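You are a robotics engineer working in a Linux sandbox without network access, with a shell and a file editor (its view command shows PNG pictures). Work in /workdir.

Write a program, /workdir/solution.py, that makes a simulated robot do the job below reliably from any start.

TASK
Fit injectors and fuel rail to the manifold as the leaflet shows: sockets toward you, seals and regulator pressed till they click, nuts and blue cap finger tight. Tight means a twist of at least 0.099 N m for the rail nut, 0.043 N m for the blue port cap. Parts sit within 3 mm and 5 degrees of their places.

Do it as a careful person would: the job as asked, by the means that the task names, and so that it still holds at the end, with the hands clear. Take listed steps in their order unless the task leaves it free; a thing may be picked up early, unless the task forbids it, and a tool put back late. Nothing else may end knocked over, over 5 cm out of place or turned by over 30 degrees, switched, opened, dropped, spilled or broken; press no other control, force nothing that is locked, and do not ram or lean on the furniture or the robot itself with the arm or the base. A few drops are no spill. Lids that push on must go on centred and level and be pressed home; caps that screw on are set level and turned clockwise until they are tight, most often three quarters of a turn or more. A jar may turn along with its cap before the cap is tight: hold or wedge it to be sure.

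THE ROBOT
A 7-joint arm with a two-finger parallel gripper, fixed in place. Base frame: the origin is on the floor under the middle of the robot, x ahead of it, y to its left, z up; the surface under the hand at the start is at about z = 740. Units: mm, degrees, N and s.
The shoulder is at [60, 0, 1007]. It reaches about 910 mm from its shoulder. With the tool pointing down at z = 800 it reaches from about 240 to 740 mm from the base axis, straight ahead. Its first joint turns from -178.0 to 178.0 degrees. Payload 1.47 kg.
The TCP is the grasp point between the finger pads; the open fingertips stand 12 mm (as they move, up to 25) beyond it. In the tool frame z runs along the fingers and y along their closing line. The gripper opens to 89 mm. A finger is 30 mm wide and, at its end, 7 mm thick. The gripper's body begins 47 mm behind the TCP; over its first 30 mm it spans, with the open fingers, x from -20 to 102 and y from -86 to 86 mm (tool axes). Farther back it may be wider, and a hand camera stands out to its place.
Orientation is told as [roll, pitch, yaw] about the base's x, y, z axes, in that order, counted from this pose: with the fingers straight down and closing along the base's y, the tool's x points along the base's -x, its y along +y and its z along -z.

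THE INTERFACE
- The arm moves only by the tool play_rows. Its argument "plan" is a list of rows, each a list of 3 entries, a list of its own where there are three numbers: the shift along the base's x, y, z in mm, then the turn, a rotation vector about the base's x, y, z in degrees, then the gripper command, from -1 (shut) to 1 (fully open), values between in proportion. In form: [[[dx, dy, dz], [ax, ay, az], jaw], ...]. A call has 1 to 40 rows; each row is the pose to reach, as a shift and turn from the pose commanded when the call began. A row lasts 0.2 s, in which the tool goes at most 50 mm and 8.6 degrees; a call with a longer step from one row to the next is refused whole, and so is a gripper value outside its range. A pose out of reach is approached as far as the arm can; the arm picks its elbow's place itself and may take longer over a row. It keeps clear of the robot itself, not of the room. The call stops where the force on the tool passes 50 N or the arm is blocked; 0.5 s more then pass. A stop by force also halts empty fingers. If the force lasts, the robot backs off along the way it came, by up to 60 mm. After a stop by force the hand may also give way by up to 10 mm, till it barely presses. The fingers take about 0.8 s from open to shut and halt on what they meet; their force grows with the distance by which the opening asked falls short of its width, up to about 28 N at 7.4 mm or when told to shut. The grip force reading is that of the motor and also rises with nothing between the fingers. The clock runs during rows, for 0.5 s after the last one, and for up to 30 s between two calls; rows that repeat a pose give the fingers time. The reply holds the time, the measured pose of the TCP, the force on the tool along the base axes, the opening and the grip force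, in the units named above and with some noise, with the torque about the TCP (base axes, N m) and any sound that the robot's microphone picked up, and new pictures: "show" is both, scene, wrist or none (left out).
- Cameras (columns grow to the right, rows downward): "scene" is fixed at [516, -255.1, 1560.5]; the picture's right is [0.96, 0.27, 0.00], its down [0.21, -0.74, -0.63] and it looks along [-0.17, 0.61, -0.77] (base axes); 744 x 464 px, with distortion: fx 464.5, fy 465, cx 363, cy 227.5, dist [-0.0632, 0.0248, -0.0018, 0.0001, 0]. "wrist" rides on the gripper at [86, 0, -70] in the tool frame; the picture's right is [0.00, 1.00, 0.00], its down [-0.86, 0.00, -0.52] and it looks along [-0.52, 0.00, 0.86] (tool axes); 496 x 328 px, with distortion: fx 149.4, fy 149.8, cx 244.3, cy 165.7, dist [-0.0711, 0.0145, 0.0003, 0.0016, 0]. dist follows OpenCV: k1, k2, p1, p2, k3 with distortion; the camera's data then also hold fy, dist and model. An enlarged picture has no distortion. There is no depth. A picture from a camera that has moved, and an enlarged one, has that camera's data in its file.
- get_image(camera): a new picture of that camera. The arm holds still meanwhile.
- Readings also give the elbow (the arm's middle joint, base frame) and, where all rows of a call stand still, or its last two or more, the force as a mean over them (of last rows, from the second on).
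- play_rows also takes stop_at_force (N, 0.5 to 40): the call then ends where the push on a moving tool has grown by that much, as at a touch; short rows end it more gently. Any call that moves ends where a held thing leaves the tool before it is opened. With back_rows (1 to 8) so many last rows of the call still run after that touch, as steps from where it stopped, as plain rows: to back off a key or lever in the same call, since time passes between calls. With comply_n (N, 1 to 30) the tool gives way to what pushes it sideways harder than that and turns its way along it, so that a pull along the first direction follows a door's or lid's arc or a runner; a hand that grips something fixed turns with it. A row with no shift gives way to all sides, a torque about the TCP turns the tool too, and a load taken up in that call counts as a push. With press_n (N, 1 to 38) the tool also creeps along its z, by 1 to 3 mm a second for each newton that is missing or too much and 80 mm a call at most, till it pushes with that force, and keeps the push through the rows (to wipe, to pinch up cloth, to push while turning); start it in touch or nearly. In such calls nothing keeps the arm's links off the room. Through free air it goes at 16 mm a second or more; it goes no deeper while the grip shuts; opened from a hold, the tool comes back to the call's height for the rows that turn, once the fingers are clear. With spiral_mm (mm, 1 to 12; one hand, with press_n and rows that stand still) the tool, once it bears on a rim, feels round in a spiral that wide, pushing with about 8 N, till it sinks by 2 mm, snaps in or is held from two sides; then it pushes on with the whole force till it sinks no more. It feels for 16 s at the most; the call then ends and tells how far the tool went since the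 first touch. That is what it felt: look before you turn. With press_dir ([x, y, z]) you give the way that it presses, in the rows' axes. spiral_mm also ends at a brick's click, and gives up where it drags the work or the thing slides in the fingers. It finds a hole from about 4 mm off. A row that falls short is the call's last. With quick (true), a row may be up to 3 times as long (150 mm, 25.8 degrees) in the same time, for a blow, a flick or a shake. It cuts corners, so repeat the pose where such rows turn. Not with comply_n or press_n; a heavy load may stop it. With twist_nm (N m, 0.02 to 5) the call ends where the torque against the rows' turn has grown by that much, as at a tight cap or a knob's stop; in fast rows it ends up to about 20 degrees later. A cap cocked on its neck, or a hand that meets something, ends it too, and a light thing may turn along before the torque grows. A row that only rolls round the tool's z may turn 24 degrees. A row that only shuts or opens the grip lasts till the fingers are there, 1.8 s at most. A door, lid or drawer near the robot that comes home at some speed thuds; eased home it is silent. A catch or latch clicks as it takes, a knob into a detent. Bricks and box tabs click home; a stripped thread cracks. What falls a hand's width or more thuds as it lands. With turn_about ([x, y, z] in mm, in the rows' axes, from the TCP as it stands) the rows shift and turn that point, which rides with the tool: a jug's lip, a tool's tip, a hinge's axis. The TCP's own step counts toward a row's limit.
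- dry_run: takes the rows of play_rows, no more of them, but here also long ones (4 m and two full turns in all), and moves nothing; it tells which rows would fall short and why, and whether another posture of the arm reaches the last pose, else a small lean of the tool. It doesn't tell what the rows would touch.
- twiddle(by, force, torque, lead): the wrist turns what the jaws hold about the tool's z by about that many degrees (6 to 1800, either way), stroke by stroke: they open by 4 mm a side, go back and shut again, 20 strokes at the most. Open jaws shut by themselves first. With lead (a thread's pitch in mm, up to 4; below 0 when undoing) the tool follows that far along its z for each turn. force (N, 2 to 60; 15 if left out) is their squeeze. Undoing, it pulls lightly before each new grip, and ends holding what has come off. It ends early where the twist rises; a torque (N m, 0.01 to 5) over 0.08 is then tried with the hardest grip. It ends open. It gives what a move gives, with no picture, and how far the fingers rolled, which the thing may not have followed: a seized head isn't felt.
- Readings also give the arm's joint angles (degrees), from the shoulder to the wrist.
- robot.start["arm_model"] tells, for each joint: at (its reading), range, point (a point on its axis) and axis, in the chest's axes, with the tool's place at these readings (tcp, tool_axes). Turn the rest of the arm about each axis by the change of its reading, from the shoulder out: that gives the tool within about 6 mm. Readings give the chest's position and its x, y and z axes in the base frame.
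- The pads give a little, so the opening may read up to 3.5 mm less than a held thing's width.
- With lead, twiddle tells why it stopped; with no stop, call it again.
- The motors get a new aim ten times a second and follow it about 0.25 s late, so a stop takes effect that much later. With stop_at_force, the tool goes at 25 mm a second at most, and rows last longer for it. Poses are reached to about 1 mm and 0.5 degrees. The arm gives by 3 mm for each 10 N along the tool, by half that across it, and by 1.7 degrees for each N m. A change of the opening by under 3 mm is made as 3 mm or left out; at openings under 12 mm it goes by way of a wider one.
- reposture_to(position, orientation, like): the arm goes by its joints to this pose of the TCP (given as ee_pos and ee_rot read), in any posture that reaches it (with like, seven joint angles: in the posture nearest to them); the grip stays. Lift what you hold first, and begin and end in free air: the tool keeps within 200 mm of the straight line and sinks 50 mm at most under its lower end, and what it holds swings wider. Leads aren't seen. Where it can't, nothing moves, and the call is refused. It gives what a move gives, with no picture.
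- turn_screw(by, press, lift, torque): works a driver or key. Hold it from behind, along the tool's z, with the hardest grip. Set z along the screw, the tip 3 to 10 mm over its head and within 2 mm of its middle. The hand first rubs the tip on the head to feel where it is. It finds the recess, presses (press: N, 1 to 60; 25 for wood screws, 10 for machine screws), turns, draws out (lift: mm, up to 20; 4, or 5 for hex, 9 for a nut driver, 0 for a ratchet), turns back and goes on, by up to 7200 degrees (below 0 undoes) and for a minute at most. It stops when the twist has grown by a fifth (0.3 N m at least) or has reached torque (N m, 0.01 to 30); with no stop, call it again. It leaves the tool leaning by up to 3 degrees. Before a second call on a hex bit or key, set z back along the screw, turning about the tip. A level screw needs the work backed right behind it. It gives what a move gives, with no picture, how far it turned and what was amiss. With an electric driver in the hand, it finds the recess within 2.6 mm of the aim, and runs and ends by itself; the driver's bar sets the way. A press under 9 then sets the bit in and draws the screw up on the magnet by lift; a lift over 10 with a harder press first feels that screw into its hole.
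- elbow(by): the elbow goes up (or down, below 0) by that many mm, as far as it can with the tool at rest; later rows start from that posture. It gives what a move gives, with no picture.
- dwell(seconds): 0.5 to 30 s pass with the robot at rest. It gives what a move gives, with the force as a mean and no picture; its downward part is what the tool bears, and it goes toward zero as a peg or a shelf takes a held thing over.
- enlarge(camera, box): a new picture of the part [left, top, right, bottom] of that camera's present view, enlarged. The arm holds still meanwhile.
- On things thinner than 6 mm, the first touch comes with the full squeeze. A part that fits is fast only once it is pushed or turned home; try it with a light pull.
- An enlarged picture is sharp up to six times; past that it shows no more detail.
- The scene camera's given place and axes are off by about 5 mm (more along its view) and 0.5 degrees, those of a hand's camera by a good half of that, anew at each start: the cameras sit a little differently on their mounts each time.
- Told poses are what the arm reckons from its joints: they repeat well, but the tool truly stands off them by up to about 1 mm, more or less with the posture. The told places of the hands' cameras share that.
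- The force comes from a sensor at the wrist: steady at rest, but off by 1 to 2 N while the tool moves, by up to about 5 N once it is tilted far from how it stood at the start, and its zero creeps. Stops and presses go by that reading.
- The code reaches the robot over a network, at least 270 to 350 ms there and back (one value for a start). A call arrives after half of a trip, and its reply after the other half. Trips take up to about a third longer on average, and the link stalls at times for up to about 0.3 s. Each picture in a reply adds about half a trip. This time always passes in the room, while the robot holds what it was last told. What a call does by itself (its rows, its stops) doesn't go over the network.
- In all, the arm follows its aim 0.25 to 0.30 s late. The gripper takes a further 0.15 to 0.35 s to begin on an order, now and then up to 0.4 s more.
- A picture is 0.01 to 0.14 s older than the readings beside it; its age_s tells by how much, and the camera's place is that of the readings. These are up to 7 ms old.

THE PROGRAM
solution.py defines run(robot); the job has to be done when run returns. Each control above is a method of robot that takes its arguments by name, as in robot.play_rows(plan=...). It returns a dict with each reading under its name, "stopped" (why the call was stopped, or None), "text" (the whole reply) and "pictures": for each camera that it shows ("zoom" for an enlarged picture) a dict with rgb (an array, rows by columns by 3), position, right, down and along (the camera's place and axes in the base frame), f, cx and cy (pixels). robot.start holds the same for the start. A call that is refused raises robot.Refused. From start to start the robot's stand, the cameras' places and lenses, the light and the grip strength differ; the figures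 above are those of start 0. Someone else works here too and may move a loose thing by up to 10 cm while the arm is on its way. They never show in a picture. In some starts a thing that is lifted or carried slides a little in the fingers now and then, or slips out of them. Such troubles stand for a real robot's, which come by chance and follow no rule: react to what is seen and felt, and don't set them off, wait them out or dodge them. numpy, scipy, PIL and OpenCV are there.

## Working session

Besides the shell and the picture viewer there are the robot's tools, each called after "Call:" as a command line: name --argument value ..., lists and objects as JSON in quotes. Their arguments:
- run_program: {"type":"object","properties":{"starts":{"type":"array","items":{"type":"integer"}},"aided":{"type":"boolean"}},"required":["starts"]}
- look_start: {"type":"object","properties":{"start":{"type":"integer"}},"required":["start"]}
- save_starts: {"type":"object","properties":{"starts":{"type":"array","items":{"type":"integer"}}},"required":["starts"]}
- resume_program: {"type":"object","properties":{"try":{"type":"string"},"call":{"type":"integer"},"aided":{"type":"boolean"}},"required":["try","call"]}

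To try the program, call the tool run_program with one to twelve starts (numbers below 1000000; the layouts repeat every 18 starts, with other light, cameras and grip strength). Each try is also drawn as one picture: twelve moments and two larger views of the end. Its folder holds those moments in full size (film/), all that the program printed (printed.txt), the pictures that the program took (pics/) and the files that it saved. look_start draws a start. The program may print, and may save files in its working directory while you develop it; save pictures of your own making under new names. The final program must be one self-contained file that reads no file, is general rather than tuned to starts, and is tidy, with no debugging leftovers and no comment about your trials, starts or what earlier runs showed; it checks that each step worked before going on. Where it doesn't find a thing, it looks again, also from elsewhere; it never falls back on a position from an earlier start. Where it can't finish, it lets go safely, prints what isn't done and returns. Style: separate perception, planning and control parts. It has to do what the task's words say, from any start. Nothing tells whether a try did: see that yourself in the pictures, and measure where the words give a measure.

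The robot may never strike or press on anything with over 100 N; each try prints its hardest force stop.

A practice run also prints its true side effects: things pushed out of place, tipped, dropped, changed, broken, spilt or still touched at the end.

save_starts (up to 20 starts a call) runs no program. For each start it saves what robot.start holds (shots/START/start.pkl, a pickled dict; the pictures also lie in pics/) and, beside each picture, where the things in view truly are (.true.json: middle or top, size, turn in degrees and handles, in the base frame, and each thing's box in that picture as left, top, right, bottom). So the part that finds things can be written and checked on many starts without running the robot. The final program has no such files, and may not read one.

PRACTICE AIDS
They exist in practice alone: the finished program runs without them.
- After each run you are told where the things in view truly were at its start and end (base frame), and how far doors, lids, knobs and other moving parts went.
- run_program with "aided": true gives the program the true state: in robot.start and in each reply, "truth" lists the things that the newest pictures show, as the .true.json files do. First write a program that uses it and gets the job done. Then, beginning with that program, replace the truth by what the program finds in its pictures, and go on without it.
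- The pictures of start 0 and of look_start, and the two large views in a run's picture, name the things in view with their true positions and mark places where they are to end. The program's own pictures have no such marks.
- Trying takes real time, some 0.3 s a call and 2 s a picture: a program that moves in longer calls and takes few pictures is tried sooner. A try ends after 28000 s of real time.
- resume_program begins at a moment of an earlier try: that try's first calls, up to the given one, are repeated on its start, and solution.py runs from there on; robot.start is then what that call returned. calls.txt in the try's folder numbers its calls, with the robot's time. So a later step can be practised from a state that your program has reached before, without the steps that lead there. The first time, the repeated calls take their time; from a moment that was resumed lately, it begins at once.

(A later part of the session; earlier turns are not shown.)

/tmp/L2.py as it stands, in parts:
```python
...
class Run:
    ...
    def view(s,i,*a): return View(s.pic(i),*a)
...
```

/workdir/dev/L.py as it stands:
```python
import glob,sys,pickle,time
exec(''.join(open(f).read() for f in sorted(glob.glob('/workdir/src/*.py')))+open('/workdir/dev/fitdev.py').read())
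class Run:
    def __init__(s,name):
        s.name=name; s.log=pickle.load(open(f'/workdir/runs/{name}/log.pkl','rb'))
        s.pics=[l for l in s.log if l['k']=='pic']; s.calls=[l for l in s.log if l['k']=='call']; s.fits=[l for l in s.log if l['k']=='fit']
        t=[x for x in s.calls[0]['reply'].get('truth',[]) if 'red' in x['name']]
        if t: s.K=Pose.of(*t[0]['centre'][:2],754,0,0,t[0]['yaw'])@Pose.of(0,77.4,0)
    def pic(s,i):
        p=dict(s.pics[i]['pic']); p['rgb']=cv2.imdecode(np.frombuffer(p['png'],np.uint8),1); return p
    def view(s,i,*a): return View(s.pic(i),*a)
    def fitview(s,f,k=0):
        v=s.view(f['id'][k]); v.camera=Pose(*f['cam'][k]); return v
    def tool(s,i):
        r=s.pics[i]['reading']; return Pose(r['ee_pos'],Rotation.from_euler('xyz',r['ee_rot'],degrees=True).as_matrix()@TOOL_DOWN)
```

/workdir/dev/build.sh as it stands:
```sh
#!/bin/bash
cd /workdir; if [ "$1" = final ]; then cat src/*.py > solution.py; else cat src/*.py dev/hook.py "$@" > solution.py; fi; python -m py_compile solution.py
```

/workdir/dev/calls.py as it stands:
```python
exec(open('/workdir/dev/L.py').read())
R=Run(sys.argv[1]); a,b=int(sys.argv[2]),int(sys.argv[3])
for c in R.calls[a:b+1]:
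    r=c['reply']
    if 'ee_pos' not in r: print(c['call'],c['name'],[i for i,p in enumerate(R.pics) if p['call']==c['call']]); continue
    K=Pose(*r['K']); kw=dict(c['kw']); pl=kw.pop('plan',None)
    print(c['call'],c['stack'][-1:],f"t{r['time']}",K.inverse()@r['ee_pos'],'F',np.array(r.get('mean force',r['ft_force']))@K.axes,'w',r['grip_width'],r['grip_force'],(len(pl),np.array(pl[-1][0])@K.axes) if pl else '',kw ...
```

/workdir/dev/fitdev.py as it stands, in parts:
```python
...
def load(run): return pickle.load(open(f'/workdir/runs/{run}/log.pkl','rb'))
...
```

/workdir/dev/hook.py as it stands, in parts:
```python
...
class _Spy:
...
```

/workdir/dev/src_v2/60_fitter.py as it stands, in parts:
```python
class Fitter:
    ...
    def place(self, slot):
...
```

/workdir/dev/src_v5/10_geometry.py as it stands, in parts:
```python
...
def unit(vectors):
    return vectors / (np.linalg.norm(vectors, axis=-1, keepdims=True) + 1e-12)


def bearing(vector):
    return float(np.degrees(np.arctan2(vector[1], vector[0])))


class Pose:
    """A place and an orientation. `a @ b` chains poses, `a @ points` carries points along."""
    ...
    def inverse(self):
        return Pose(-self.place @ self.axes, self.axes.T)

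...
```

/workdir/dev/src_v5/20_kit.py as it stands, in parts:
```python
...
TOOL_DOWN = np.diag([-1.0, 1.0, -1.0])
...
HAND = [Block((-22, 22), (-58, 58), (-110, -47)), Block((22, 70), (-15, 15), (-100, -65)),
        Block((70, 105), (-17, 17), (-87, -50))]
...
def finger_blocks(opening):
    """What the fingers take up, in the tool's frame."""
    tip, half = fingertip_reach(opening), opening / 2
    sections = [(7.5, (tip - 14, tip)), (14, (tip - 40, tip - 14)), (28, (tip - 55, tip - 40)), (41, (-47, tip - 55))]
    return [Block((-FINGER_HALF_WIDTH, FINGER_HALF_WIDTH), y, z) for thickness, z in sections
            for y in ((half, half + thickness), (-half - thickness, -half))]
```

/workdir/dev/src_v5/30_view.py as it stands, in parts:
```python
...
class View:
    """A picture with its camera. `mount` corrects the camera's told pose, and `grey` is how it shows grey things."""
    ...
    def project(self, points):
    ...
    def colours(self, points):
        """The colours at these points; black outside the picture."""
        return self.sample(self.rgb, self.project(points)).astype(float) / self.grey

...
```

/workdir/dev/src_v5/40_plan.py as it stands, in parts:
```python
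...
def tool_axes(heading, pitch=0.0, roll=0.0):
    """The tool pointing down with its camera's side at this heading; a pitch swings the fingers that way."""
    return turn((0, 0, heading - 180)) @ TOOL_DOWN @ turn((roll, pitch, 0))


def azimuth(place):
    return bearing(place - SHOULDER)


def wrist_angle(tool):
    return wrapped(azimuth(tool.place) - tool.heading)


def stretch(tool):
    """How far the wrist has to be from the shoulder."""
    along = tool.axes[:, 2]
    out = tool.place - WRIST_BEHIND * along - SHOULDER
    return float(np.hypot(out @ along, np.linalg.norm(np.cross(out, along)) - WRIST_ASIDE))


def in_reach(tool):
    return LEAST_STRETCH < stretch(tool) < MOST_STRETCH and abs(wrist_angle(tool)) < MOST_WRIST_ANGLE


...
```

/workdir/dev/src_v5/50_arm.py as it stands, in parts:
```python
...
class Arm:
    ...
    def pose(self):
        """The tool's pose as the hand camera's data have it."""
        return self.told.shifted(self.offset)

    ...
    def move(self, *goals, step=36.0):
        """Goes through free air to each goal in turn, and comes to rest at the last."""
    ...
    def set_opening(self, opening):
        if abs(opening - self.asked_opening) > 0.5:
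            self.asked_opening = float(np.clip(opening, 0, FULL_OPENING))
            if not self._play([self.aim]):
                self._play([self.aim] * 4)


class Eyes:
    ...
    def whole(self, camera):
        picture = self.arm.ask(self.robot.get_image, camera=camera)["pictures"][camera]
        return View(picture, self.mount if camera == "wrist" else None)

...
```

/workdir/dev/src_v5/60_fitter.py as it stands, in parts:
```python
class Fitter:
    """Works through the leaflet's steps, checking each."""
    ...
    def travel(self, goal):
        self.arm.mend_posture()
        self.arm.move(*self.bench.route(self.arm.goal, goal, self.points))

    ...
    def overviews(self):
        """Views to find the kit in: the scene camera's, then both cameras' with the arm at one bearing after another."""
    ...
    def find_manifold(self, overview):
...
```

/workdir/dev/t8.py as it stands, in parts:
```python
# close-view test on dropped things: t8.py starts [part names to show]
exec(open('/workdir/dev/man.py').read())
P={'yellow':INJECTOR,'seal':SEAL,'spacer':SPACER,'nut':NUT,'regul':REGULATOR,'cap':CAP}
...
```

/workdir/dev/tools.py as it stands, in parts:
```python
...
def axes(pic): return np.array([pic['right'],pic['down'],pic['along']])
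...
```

```bash
cd /workdir && cat > /tmp/slips.py <<'EOF'
import glob,pickle,numpy as np,sys
np.set_printoptions(suppress=True,precision=0)
n=0
for f in sorted(glob.glob('/workdir/runs/0[12]*/log.pkl')):
    if int(f.split('/')[-2][:3])<16: continue
    log=pickle.load(open(f,'rb')); calls=[l for l in log if l['k']=='call']; out=[]; grips=0; prev=None
    for i,c in enumerate(calls):
        r=c['reply']
        if 'ee_pos' not in r: continue
        if 'left the tool' in (r.get('stopped') or ''):
            K=r.get('K'); p=(np.array(r['ee_pos'])-K[0])@K[1] if K else np.array(r['ee_pos'])
            out.append(f"c{c['call']} {c['stack'][-1:]} {r['stopped'][11:17]} at{p} w{prev['grip_width']}f{prev['grip_force']}>{r['grip_width']}")
        prev=r
    if out: print(f.split('/')[-2],len(calls),*out,sep=' | ')
EOF
python /tmp/slips.py; python dev/calls.py 025_start36 352 358 30;  python dev/calls.py 025_start36 389 393 30; python dev/calls.py 025_start36 434 440 30
```

```text
016_start0 | 153 | c48 ['pick_up'] row 1: at[-206.  101.   31.] w34.4f0.1>20.9
016_start1 | 273 | c175 ['set_in'] row 4: at[-246.  -46.  143.] w20.5f27.8>0.0 | c192 ['set_in'] row 5: at[-229.   -1.  145.] w20.5f28.0>0.0
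023_start0 | 637 | c49 ['grasp'] row 1: at[-206.  -49.   31.] w34.4f0.1>20.4
024_start34 | 530 | c398 ['grasp'] row 5: at[208. -50.  49.] w12.9f28.0>0.0
025_start36 | 689 | c357 ['lower'] row 11 at[  1.   1. 180.] w20.2f27.5>0.0 | c439 ['lower'] row 7: at[ -1. -21. 176.] w20.2f27.7>0.0
025_start37 | 285 | c73 ['grasp'] row 1: at[-189.  -41.   31.] w34.6f0.1>21.2
025_start40 | 717 | c49 ['grasp'] row 1: at[-205.  -50.   30.] w34.4f0.1>21.2
025_start41 | 804 | c51 ['lower'] row 1: at[-206.  -50.   75.] w18.2f6.5>17.9
352 enlarge [95]
353 ['grasp'] t770.1 [  0.2  -90.95 104.97] F [ 0.41 -0.71 -0.8 ] w 33.1 0.1 (17, array([  0.52,  -1.77, -55.58]))   
354 ['grasp'] t774.1 [  0.31 -90.55  37.47] F [ 0.51 -0.74 -0.5 ] w 33.1 0.1 (15, array([  0.05,   0.05, -67.73])) {'stop_at_force': 5.0}  
355 ['grasp'] t775.8 [  0.25 -90.87  37.47] F [ 0.56 -0.85 -0.44] w 20.2 27.7 (1, array([0., 0., 0.]))   
356 ['grasp'] t777.9 [  0.49 -90.43  57.57] F [ 0.47 -0.6  -3.7 ] w 20.2 27.5 (5, array([ 0.,  0., 20.])) {'stop_at_force': 15.0}  
357 ['lower'] t780.7 [  0.52   1.24 180.47] F [ 0.33 -0.64 -0.7 ] w 0.0 22.0 (11, array([  0.32,  91.33, 122.59]))  stopped in row 11: the held th 
358 ['empty_hand'] t782.0 [  0.52   1.24 180.37] F [ 0.53 -0.55 -0.79] w 0.0 21.6 (2, array([0., 0., 0.]))   
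389 enlarge [106]
390 ['examine'] t881.5 [-39.41 -85.7  160.97] F [ 0.68 -0.31 -0.65] w 31.7 0.0 (8, array([ 0.31, 85.98,  0.12]))   
391 enlarge [107]
392 ['grasp'] t896.7 [-38.81 -86.26 104.87] F [ 0.36 -0.6  -0.68] w 31.7 0.0 (17, array([  0.79,  -0.76, -55.84]))   
393 ['grasp'] t899.9 [-38.56 -86.63  56.57] F [ 0.37 -0.78 -0.6 ] w 31.7 0.1 (15, array([  0.04,   0.01, -67.55])) {'stop_at_force': 5.0} stopped in row 12: the force o 
434 enlarge [125]
435 ['grasp'] t1063.4 [-32.66 -86.92 108.37] F [ 0.15 -0.74 -1.02] w 31.7 0.0 (17, array([  7.17,  -1.95, -52.5 ]))   
436 ['grasp'] t1067.5 [-31.49 -86.66  35.67] F [ 0.2  -0.68 -0.8 ] w 31.7 0.0 (16, array([  0.19,   0.09, -72.39])) {'stop_at_force': 5.0}  
437 ['grasp'] t1069.0 [-31.4  -86.71  35.67] F [ 0.21 -0.88 -0.75] w 20.2 27.9 (1, array([0., 0., 0.]))   
438 ['grasp'] t1070.8 [-32.03 -86.82  56.17] F [ 0.28 -0.73 -3.8 ] w 20.2 27.7 (5, array([ 0.,  0., 20.])) {'stop_at_force': 15.0}  
439 ['lower'] t1072.9 [ -1.24 -21.33 175.57] F [ 0.55 -0.87 -1.1 ] w 0.0 22.1 (11, array([ 39.93,  86.8 , 122.71]))  stopped in row 7: the held thi 
440 ['empty_hand'] t1074.2 [ -0.79 -21.13 182.37] F [ 0.28 -0.73 -1.3 ] w 0.0 22.7 (2, array([0.  , 0.  , 7.02]))   
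```

```bash
cd /workdir
python - <<'EOF'
exec(open('/workdir/dev/L.py').read())
for n,a,b in(('025_start43',129,136),('025_start40',257,263)):
    R=Run(n)
    for c in R.calls[a:b+1]:
        r=c['reply']
        if 'ee_pos' not in r: continue
        T=Pose(r['ee_pos'],Rotation.from_euler('xyz',r['ee_rot'],degrees=True).as_matrix()@TOOL_DOWN); K=Pose(*r['K'])
        print(c['call'],c['name'],c['stack'][-1],(K.inverse()@T).place.round(),'h',round((K.inverse()@T).heading),'p',round(np.degrees(np.arcsin(T.axes[2,0]))),'J',np.round(r['joint angles']),'st',round(stretch(T)),'wa',round(wrist_angle(T)),len(c['kw'].get('plan',[])),[l[:200] for l in r['text'].split('\n') if 'short' in l or 'reach' in l or 'limit' in l])
print([(j['range']) for j in R.calls[0]['reply']['arm_model']['joints']] if 'joints' in R.calls[0]['reply']['arm_model'] else R.calls[0]['reply']['arm_model'])
EOF
```

```text
129 play_rows grasp [-195.  -61.   28.] h 120 p 50 J [-68. -42. 133. 157. -10. -58.  37.] st 254 wa 5 17 []
130 play_rows grasp [-195.  -61.   28.] h 120 p 50 J [-68. -42. 133. 157. -10. -58.  37.] st 254 wa 5 1 []
131 play_rows grasp [-195.  -62.   48.] h 120 p 50 J [-65. -37. 130. 159. -11. -55.  35.] st 244 wa 5 5 []
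132 elbow lower [-196.  -62.   49.] h 120 p 50 J [-92. -26. 159. 160.   2. -53.  12.] st 245 wa 5 0 ['out of reach, approached as far as the arm can: row 1']
133 play_rows lower [-249. -104.  112.] h -100 p -26 J [ -41.  -24.  107.  123. -148.  -23.   24.] st 282 wa -126 33 ["out of reach, approached as far as the arm can: row 31 (row 31: the arm would meet the robot's body; short by 3.0 mm and 7.0 degrees)"]
134 play_rows lower [-250. -105.  111.] h -98 p -29 J [ -44.  -24.  119.  119. -175.  -23.   54.] st 287 wa -128 5 ["out of reach, approached as far as the arm can: row 3 (row 3: the arm would meet the robot's body; short by 24.0 mm and 0.0 degrees)"]
135 play_rows lower [-250. -105.  111.] h -98 p -29 J [ -44.  -24.  119.  119. -175.  -23.   54.] st 287 wa -128 3 ["out of reach, approached as far as the arm can: row 1 (row 1: the arm would meet the robot's body; short by 25.0 mm and 6.0 degrees)"]
257 play_rows examine [-262. -137.  123.] h 91 p 0 J [ 176.  -24. -100.  125.  -30.   54.   63.] st 403 wa 41 11 []
259 elbow examine [-262. -138.  123.] h 91 p 0 J [ 176.  -24. -100.  125.  -30.   54.   63.] st 403 wa 41 0 ['out of reach, approached as far as the arm can: row 1']
260 play_rows examine [-262. -103.  123.] h 91 p 0 J [175. -56. -90. 117. -59.  75.  78.] st 426 wa 38 8 ['out of reach, approached as far as the arm can: row 4 (row 4: joint 1 at its end (1 is at the shoulder); short by 23.0 mm and 0.0 degrees)']
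261 play_rows examine [-261. -101.  124.] h 91 p 0 J [175. -56. -90. 116. -59.  75.  78.] st 427 wa 38 3 ['out of reach, approached as far as the arm can: row 1 (row 1: joint 1 at its end (1 is at the shoulder); short by 23.0 mm and 0.0 degrees)']
262 play_rows empty_hand [-261. -101.  124.] h 91 p 0 J [175. -56. -90. 116. -59.  75.  78.] st 427 wa 38 2 []
263 elbow patch_views [-261. -101.  123.] h 91 p 0 J [175. -51. -93. 117. -55.  71.  76.] st 428 wa 38 0 ['out of reach, approached as far as the arm can: row 1']
{'at': [69.47, -35.81, -34.01, 121.87, -19.19, 89.07, -139.0], 'range': [[-175.0, 175.0], [-116.0, 118.0], [-175.0, 175.0], [-3.0, 181.0], [-175.0, 175.0], [-95.0, 178.0], [-175.0, 175.0]], 'point': [[60.0, 0.0, 0.0], [60.0, 0.0, 0.0], [-0.1, -160.5, 237.6], [39.8, -137.8, 263.1], [315.4, 69.0, 330.7], [315.4, 69.0, 330.7], [372.7, 118.9, 233.7]], 'axis': [[0.0, 0.0, 1.0], [-0.9365, 0.3507, 0.0], [-0.2052, -0.5479, 0.811], [-0.6172, 0.7155, 0.3273], [0.7534, 0.6573, -0.0162], [-0.6574, 0.7535, -0.0015], [0.001, -0.0011, -1.0]], 'slides': [False, False, False, False, False, False, False], 'tcp': [372.9, 118.7, 83.9], 'tool_axes': [[-1.0, -0.0017, -0.001], [-0.0017, 1.0, -0.0011], [0.001, -0.0011, -1.0]]}
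```

```bash
cd /workdir && python - <<'EOF'
exec(open('/workdir/dev/L.py').read())
import os
for n in sorted(os.listdir('runs')):
    if n[:3] not in('024','025'): continue
    R=Run(n); J=np.array([c['reply']['joint angles'] for c in R.calls if 'joint angles' in c['reply']])
    print(n,'max|J3|',abs(J[:,2]).max().round(),'min J2',J[:,1].min().round(),'max|J5|',abs(J[:,4]).max().round(),'J6',J[:,5].min().round(),J[:,5].max().round(),'elbow calls',[(c['call'],round(R.calls[c['call']-1]['reply'].get('joint angles',R.calls[c['call']-2]['reply'].get('joint angles'))[2]),round(c['reply']['joint angles'][2])) for c in R.calls if c['name']=='elbow'][:7])
for n,a,b in(('025_start43',112,129),('025_start40',228,258)):
    R=Run(n); print(n)
    for c in R.calls[a:b+1]:
        r=c['reply']
        if 'ee_pos' not in r or c['stack'][-1]=='press_home' and c['call']%4: continue
        T=Pose(r['ee_pos'],Rotation.from_euler('xyz',r['ee_rot'],degrees=True).as_matrix()@TOOL_DOWN); K=Pose(*r['K'])
        print(c['call'],c['name'][:5],c['stack'][-1],(K.inverse()@T).place.round(),'h',round((K.inverse()@T).heading),'p',round(np.degrees(np.arcsin(T.axes[2,0]))),'J',np.round(r['joint angles']).astype(int),'az',round(azimuth(T.place)),'st',round(stretch(T)),np.round(r['elbow']).astype(int))
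EOF
```

```text
024_start28 max|J3| 35.0 min J2 -32.0 max|J5| 15.0 J6 34.0 89.0 elbow calls []
024_start29 max|J3| 47.0 min J2 -59.0 max|J5| 40.0 J6 30.0 104.0 elbow calls []Traceback (most recent call last):
  File "<stdin>", line 6, in <module>
TypeError: 'NoneType' object is not subscriptable
```

```bash
cd /workdir && cat > dev/posture.py <<'EOF'
exec(open('/workdir/dev/L.py').read())
import os
for n in sorted(os.listdir('runs')):
    if n[:3] not in sys.argv[1].split(','): continue
    R=Run(n); C=[c for c in R.calls if 'joint angles' in c['reply']]; J=np.array([c['reply']['joint angles'] for c in C])
    print(n,'max|J3|',abs(J[:,2]).max().round(),'min J2',J[:,1].min().round(),'max|J5|',abs(J[:,4]).max().round(),'J6',J[:,5].min().round(),J[:,5].max().round(),[(c['call'],round(J[i-1,2]),round(J[i,2])) for i,c in enumerate(C) if c['name'] in('elbow','reposture_to')][:7])
for arg in sys.argv[2:]:
    n,a,b=arg.split(':'); R=Run(n); print(n)
    for c in R.calls[int(a):int(b)+1]:
        r=c['reply']
        if 'ee_pos' not in r or c['stack'][-1]=='press_home' and c['call']%4: continue
        T=Pose(r['ee_pos'],Rotation.from_euler('xyz',r['ee_rot'],degrees=True).as_matrix()@TOOL_DOWN); K=Pose(*r['K'])
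        print(c['call'],c['name'][:5],c['stack'][-1],(K.inverse()@T).place.round(),'h',round((K.inverse()@T).heading),'p',round(np.degrees(np.arcsin(T.axes[2,0]))),'J',np.round(r['joint angles']).astype(int),'az',round(azimuth(T.place)),'st',round(stretch(T)),np.round(r['elbow']).astype(int))
EOF
python dev/posture.py 024,025 025_start43:112:129 025_start40:192:258
```

```text
024_start28 max|J3| 35.0 min J2 -32.0 max|J5| 15.0 J6 34.0 89.0 [(2, -28, -9)]
024_start29 max|J3| 47.0 min J2 -59.0 max|J5| 40.0 J6 30.0 104.0 [(2, -47, -1)]
024_start30 max|J3| 56.0 min J2 -40.0 max|J5| 46.0 J6 23.0 106.0 [(2, 2, -5), (34, -49, -49), (260, -56, -46), (305, -50, -50), (310, -48, -48), (315, -48, -48), (517, 45, 45)]
024_start31 max|J3| 27.0 min J2 -23.0 max|J5| 26.0 J6 21.0 87.0 [(2, 1, 0)]
024_start32 max|J3| 39.0 min J2 -28.0 max|J5| 22.0 J6 30.0 95.0 [(2, 0, 1)]
024_start33 max|J3| 35.0 min J2 -22.0 max|J5| 18.0 J6 29.0 96.0 [(2, 0, -1)]
024_start34 max|J3| 27.0 min J2 -12.0 max|J5| 26.0 J6 21.0 88.0 [(2, -2, 5)]
024_start35 max|J3| 27.0 min J2 -17.0 max|J5| 26.0 J6 25.0 86.0 [(2, -12, -3)]
025_start36 max|J3| 56.0 min J2 -39.0 max|J5| 34.0 J6 29.0 98.0 [(2, -51, 0), (416, 51, 24), (641, -49, -49), (671, -54, -29)]
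025_start37 max|J3| 50.0 min J2 -30.0 max|J5| 28.0 J6 30.0 86.0 [(2, -3, -2), (34, -45, -45), (212, 45, 35), (258, 50, 42), (274, 48, 41)]
025_start38 max|J3| 36.0 min J2 -24.0 max|J5| 22.0 J6 33.0 102.0 [(2, 1, -4)]
025_start39 max|J3| 60.0 min J2 -14.0 max|J5| 131.0 J6 -83.0 104.0 [(2, 1, -13), (543, 47, 34), (769, 60, 37)]
025_start40 max|J3| 161.0 min J2 -76.0 max|J5| 59.0 J6 -44.0 112.0 [(2, -34, 1), (206, -102, -150), (209, -100, -126), (212, -132, -161), (215, -143, -143), (218, -140, -154), (223, -140, -147)]
025_start41 max|J3| 46.0 min J2 -17.0 max|J5| 23.0 J6 33.0 96.0 [(2, 0, -3), (646, 45, 35), (705, 45, 34), (779, 46, 37)]
025_start42 max|J3| 48.0 min J2 -59.0 max|J5| 93.0 J6 22.0 100.0 [(2, -48, 0)]
025_start43 max|J3| 159.0 min J2 -42.0 max|J5| 175.0 J6 -58.0 90.0 [(2, 0, 1), (132, 130, 159), (138, 119, 119), (143, 119, 119), (148, 119, 119), (153, 119, 119), (158, 119, 119)]
025_start43
112 play_ empty_hand [-206.   50.  111.] h 180 p 0 J [ 36  25  26 104 -13  54 -52] az 58 st 494 [ 183  116 1252]
113 play_ patch_views [231. -59. 261.] h 90 p 0 J [  4 -13   2 122   0  70 -24] az 6 st 422 [  47    1 1304]
115 play_ patch_views [ -0. -60. 260.] h 90 p 0 J [ 15 -19  21 127   7  71   4] az 39 st 399 [   6    4 1300]
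117 play_ patch_views [-230.  -60.  260.] h 90 p 0 J [ 26   1  42 108  -1  71  39] az 67 st 479 [  86   51 1299]
119 play_ measure_slot [-42. -86. 116.] h 90 p 0 J [ 18 -12  28 146   8  46  11] az 46 st 314 [  36   18 1303]
121 play_ measure_slot [-42.   1. 152.] h 90 p 0 J [ 15   1  28 126  -1  53  15] az 43 st 404 [ 104   37 1299]
123 play_ pick_up [-42.   1. 152.] h 90 p 0 J [ 15   1  28 126  -1  53  15] az 43 st 404 [ 104   37 1299]
124 play_ examine [-120.  -73.  105.] h 165 p 0 J [ 24  -2  33 138   1  44 -48] az 56 st 350 [  80   40 1301]
126 play_ examine [-202.  -50.  105.] h 165 p 0 J [ 29  11  35 125  -9  46 -34] az 64 st 409 [ 130   74 1287]
128 play_ grasp [-196.  -62.  107.] h 120 p 50 J [-48 -21 111 163 -13 -42  28] az 64 st 226 [  16  123 1274]
129 play_ grasp [-195.  -61.   28.] h 120 p 50 J [-68 -42 133 157 -10 -58  37] az 64 st 254 [  12  222 1199]
025_start40
192 play_ examine [-184. -120.  104.] h 90 p 0 J [ 42   1  19 135   0  44  33] az 61 st 365 [  90   50 1299]
194 play_ examine [-183.  -34.  105.] h 90 p 0 J [ 40  14  16 118  -5  48  31] az 56 st 438 [ 143   90 1278]
196 play_ grasp [-194.  -37.  105.] h -157 p 0 J [ 30  16  29 118 -10  48 -78] az 57 st 439 [ 156   84 1276]
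197 play_ grasp [-193.  -38.   33.] h -157 p 0 J [ 32  24  26 120 -16  39 -73] az 57 st 428 [ 187  106 1255]
198 play_ grasp [-193.  -38.   34.] h -157 p 0 J [ 32  24  26 120 -16  39 -73] az 57 st 428 [ 186  106 1255]
199 play_ grasp [-193.  -37.   53.] h -157 p 0 J [ 31  22  27 120 -15  41 -74] az 57 st 431 [ 178   99 1261]
200 play_ lower [256.   6.  64.] h 90 p 60 J [ 107  -71 -107  146   14  -38  -87] az 5 st 309 [ 192 -255 1087]
202 play_ lower [256.   6.  51.] h 90 p 60 J [ 108  -73 -109  146   12  -39  -88] az 6 st 312 [ 196 -256 1075]
203 play_ lower [256.   6.  33.] h 90 p 60 J [ 109  -76 -112  144    9  -39  -89] az 6 st 319 [ 200 -258 1057]
204 play_ put_down [256.   6.  33.] h 90 p 60 J [ 109  -76 -112  144    9  -39  -89] az 6 st 319 [ 200 -258 1057]
205 play_ put_down [256.   6. 105.] h 90 p 60 J [ 105  -63 -102  148   18  -34  -82] az 6 st 299 [ 178 -244 1130]
206 elbow examine [256.   6. 105.] h 90 p 60 J [ 138  -32 -150  144  -42  -44   -7] az 6 st 299 [ 219 -110 1233]
207 play_ examine [257. -66. 105.] h 90 p 0 J [ 108  -36 -100  124  -43   58    4] az 2 st 403 [ 165 -152 1240]
209 elbow examine [258. -66. 105.] h 90 p 0 J [ 129  -13 -126  126  -15   47  -15] az 2 st 403 [ 154  -49 1285]
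210 play_ examine [256.  21. 103.] h 90 p 0 J [ 144  -30 -132  107  -26   55   -5] az 6 st 478 [ 225  -71 1244]
212 elbow examine [255.  21. 104.] h 90 p 0 J [ 169  -22 -161  108   -9   51  -17] az 6 st 478 [ 217  -13 1260]
213 play_ examine [256. -71. 104.] h 90 p 0 J [ 146   -9 -143  128   -7   46  -22] az 2 st 399 [ 149  -23 1290]
215 elbow examine [256. -71. 104.] h 90 p 0 J [ 146   -9 -143  128   -7   46  -22] az 2 st 399 [ 149  -23 1290]
216 play_ examine [257.  15. 105.] h 90 p 0 J [ 150  -26 -140  108  -20   53   -9] az 6 st 475 [ 218  -53 1253]
218 elbow grasp [257.  15. 105.] h 90 p 0 J [ 162  -22 -154  109  -12   52  -15] az 6 st 475 [ 215  -25 1260]
219 play_ grasp [257.  15. 105.] h 90 p 0 J [ 162  -22 -154  109  -12   52  -15] az 6 st 475 [ 215  -25 1260]
220 play_ grasp [256.  15.  29.] h 90 p 0 J [ 151  -34 -142  111  -30   44   -3] az 6 st 463 [ 250  -69 1225]
221 play_ grasp [256.  15.  30.] h 90 p 0 J [ 151  -34 -142  111  -30   44   -3] az 6 st 463 [ 250  -69 1226]
222 play_ grasp [256.  15.  50.] h 90 p 0 J [ 149  -32 -140  111  -28   47   -4] az 6 st 464 [ 241  -68 1233]
223 elbow lower [256.  15.  49.] h 90 p 0 J [ 155  -30 -147  111  -23   45   -8] az 6 st 465 [ 240  -51 1239]
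224 play_ lower [126.  -0. 110.] h 105 p 0 J [ 147  -18 -125  121  -20   50  -10] az 19 st 425 [ 185  -30 1275]
226 play_ lower [127.  -1.  96.] h 105 p 0 J [ 149  -19 -128  122  -21   47  -10] az 19 st 419 [ 190  -29 1273]
227 play_ lower [127.  -1.  89.] h 105 p 0 J [ 150  -20 -128  122  -22   47   -9] az 19 st 418 [ 195  -31 1271]
228 play_ lower [127.  -1.  89.] h 105 p 0 J [ 149  -20 -128  122  -22   46   -9] az 19 st 418 [ 195  -32 1270]
229 play_ lower [127.  -0.  88.] h 105 p 0 J [ 150  -21 -128  122  -23   46   -9] az 19 st 418 [ 196  -32 1270]
230 play_ lower [127.  -1.  88.] h 105 p 0 J [ 149  -21 -128  122  -22   47   -9] az 19 st 419 [ 196  -33 1269]Traceback (most recent call last):
  File "/workdir/dev/posture.py", line 11, in <module>
    if 'ee_pos' not in r or c['stack'][-1]=='press_home' and c['call']%4: continue
                            ~~~~~~~~~~^^^^
IndexError: list index out of range
```

```bash
cd /workdir && cat > dev/x8.py <<'EOF'

# DEV: pictures of the hand at several openings
def run(robot):
    robot=_Spy(robot); F=Fitter(robot)
    try:
        F.find_manifold(next(F.overviews()))
        cam=View(robot.start['pictures']['scene'])
        place=F.bench.manifold@(0,-100,230); d=unit(cam.camera.place-place)
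        for h in (bearing(d)+180,bearing(d)):
            tool=Pose(place,tool_axes(h,45 if h==bearing(d) else -45))
            if not in_reach(tool): continue
            F.travel(tool)
            for w in (0,20,33,47,89):
                F.arm.set_opening(w); F.arm.move(tool); F.eyes.whole('wrist')
                u,v=cam.project(F.arm.pose@(0,0,-50)); robot.enlarge(camera='scene',box=[u-112,v-70,u+112,v+70])
    finally: _pk.dump(_LOG,open('log.pkl','wb'))
EOF
dev/build.sh dev/x8.py; cat dev/man.py
```

```text
exec(open('/workdir/dev/L.py').read())
def setup(name):
    R=Run(name); f=[f for f in R.fits if f['shape']=='SEAT_ROW'][-1]; K=Pose(*f['pose']); v=R.fitview(f); mount=v.told.inverse()@v.camera
    return R,K,mount,grey_of(v,K)
def wire(v,K,blocks,up=2):
    im=cv2.resize(np.clip((v.rgb/255.)**.7*270,0,255).astype(np.uint8),None,fx=up,fy=up,interpolation=cv2.INTER_CUBIC)
    for b in blocks:
        if b.radius: s=Shape(Lathe((0,b.z[0]),(b.radius,b.z[0]),(b.radius,b.z[1]),(0,b.z[1]),centre=(b.x[0],b.y[0])))
        else: s=Shape(Prism.box(b.x,b.y,b.z))
        p=projected_outline(v,s,K@b.pose)[1]
        for x,y in (p+.5)*up-.5:
            if 0<=x<im.shape[1] and 0<=y<im.shape[0]: im[int(y),int(x)]=(255,0,255)
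    return im
```

Call:
run_program --starts '[0]' --aided true

```text
start 0: the program ran to its end; ended at 66 s after 48 calls; force stops 0; side effects: none; picture: runs/026_start0/film.png
truly, at the start (base frame, mm): yellow injector middle [233.0, 475.0, 790.0], turned -61.0 degrees; yellow injector middle [277.0, 499.0, 790.0], turned -61.0 degrees; yellow injector middle [321.0, 524.0, 790.0], turned -61.0 degrees; yellow injector middle [365.0, 548.0, 790.0], turned -61.0 degrees; rail spacer middle [553.0, 116.0, 769.0], turned -61.0 degrees; rail spacer middle [597.0, 140.0, 769.0], turned -61.0 degrees; red fuel rail middle [342.0, 233.0, 777.0], turned -61.0 degrees; black injector seal middle [267.0, 429.0, 760.0], turned -61.0 degrees; black injector seal middle [311.0, 453.0, 760.0], turned -61.0 degrees; black injector seal middle [354.0, 477.0, 760.0], turned -61.0 degrees; black injector seal middle [398.0, 501.0, 760.0], turned -61.0 degrees; rail nut middle [467.0, 66.0, 759.0], turned -61.0 degrees; rail nut middle [511.0, 90.0, 759.0], turned -61.0 degrees; pressure regulator middle [603.0, 78.0, 780.0], turned -61.0 degrees; blue port cap middle [522.0, 38.0, 761.0], turned -61.0 degrees
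truly, at the end (base frame, mm): yellow injector middle [233.0, 475.0, 790.0], turned -61.0 degrees; yellow injector middle [277.0, 499.0, 790.0], turned -61.0 degrees; yellow injector middle [321.0, 524.0, 790.0], turned -61.0 degrees; yellow injector middle [365.0, 548.0, 790.0], turned -61.0 degrees; rail spacer middle [553.0, 116.0, 769.0], turned -61.0 degrees; rail spacer middle [597.0, 140.0, 769.0], turned -61.0 degrees; red fuel rail middle [342.0, 233.0, 777.0], turned -61.0 degrees; black injector seal middle [267.0, 429.0, 760.0], turned -61.0 degrees; black injector seal middle [311.0, 453.0, 760.0], turned -61.0 degrees; black injector seal middle [354.0, 477.0, 760.0], turned -61.0 degrees; black injector seal middle [398.0, 501.0, 760.0], turned -61.0 degrees; rail nut middle [467.0, 66.0, 759.0], turned -61.0 degrees; rail nut middle [511.0, 90.0, 759.0], turned -61.0 degrees; pressure regulator middle [603.0, 78.0, 780.0], turned -61.0 degrees; blue port cap middle [522.0, 38.0, 761.0], turned -61.0 degrees; inlet manifold middle [437.0, 286.0, 830.0], turned -61.0 degrees
```

```bash
cd /workdir && cat > /tmp/h.py <<'EOF'
exec(open('/workdir/dev/man.py').read())
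R=Run('026_start0'); ims=[]
ids=[i for i,p in enumerate(R.pics) if p['call']>5 and R.calls[p['call']]['name']=='enlarge']
print(len(ids))
for i in ids[:5]:
    v=R.view(i); T=R.tool(i); w=R.pics[i]['reading']['grip_width']
    # rectify onto the tool's x=0 plane
    ys=np.arange(-110,110,.6); zs=np.arange(-150,40,.6)
    P=np.stack(np.meshgrid([0.],ys,zs,indexing='ij'),-1)[0].transpose(1,0,2)
    im=np.clip((v.colours(T@P)/255)**.6*280,0,255).astype(np.uint8).copy()
    for b in finger_blocks(w)+HAND[:1]:
        cv2.rectangle(im,(int((b.y[0]+110)/.6),int((b.z[0]+150)/.6)),(int((b.y[1]+110)/.6),int((b.z[1]+150)/.6)),(255,0,255),1)
    cv2.putText(im,f'{w}',(5,20),0,.6,(255,0,0),2); ims.append(im); print((T.inverse()@v.camera.place).round())
ims.append(np.zeros_like(ims[0]))
cv2.imwrite('v/m.png',np.vstack([np.hstack(ims[:3]),np.hstack(ims[3:])])[...,::-1])
EOF
python /tmp/h.py
```

```text
10
[-771.   -3.  -44.]
[-771.   -3.  -46.]
[-770.   -1.  -42.]
[-771.   -1.  -42.]
[-771.   -1.  -42.]
```

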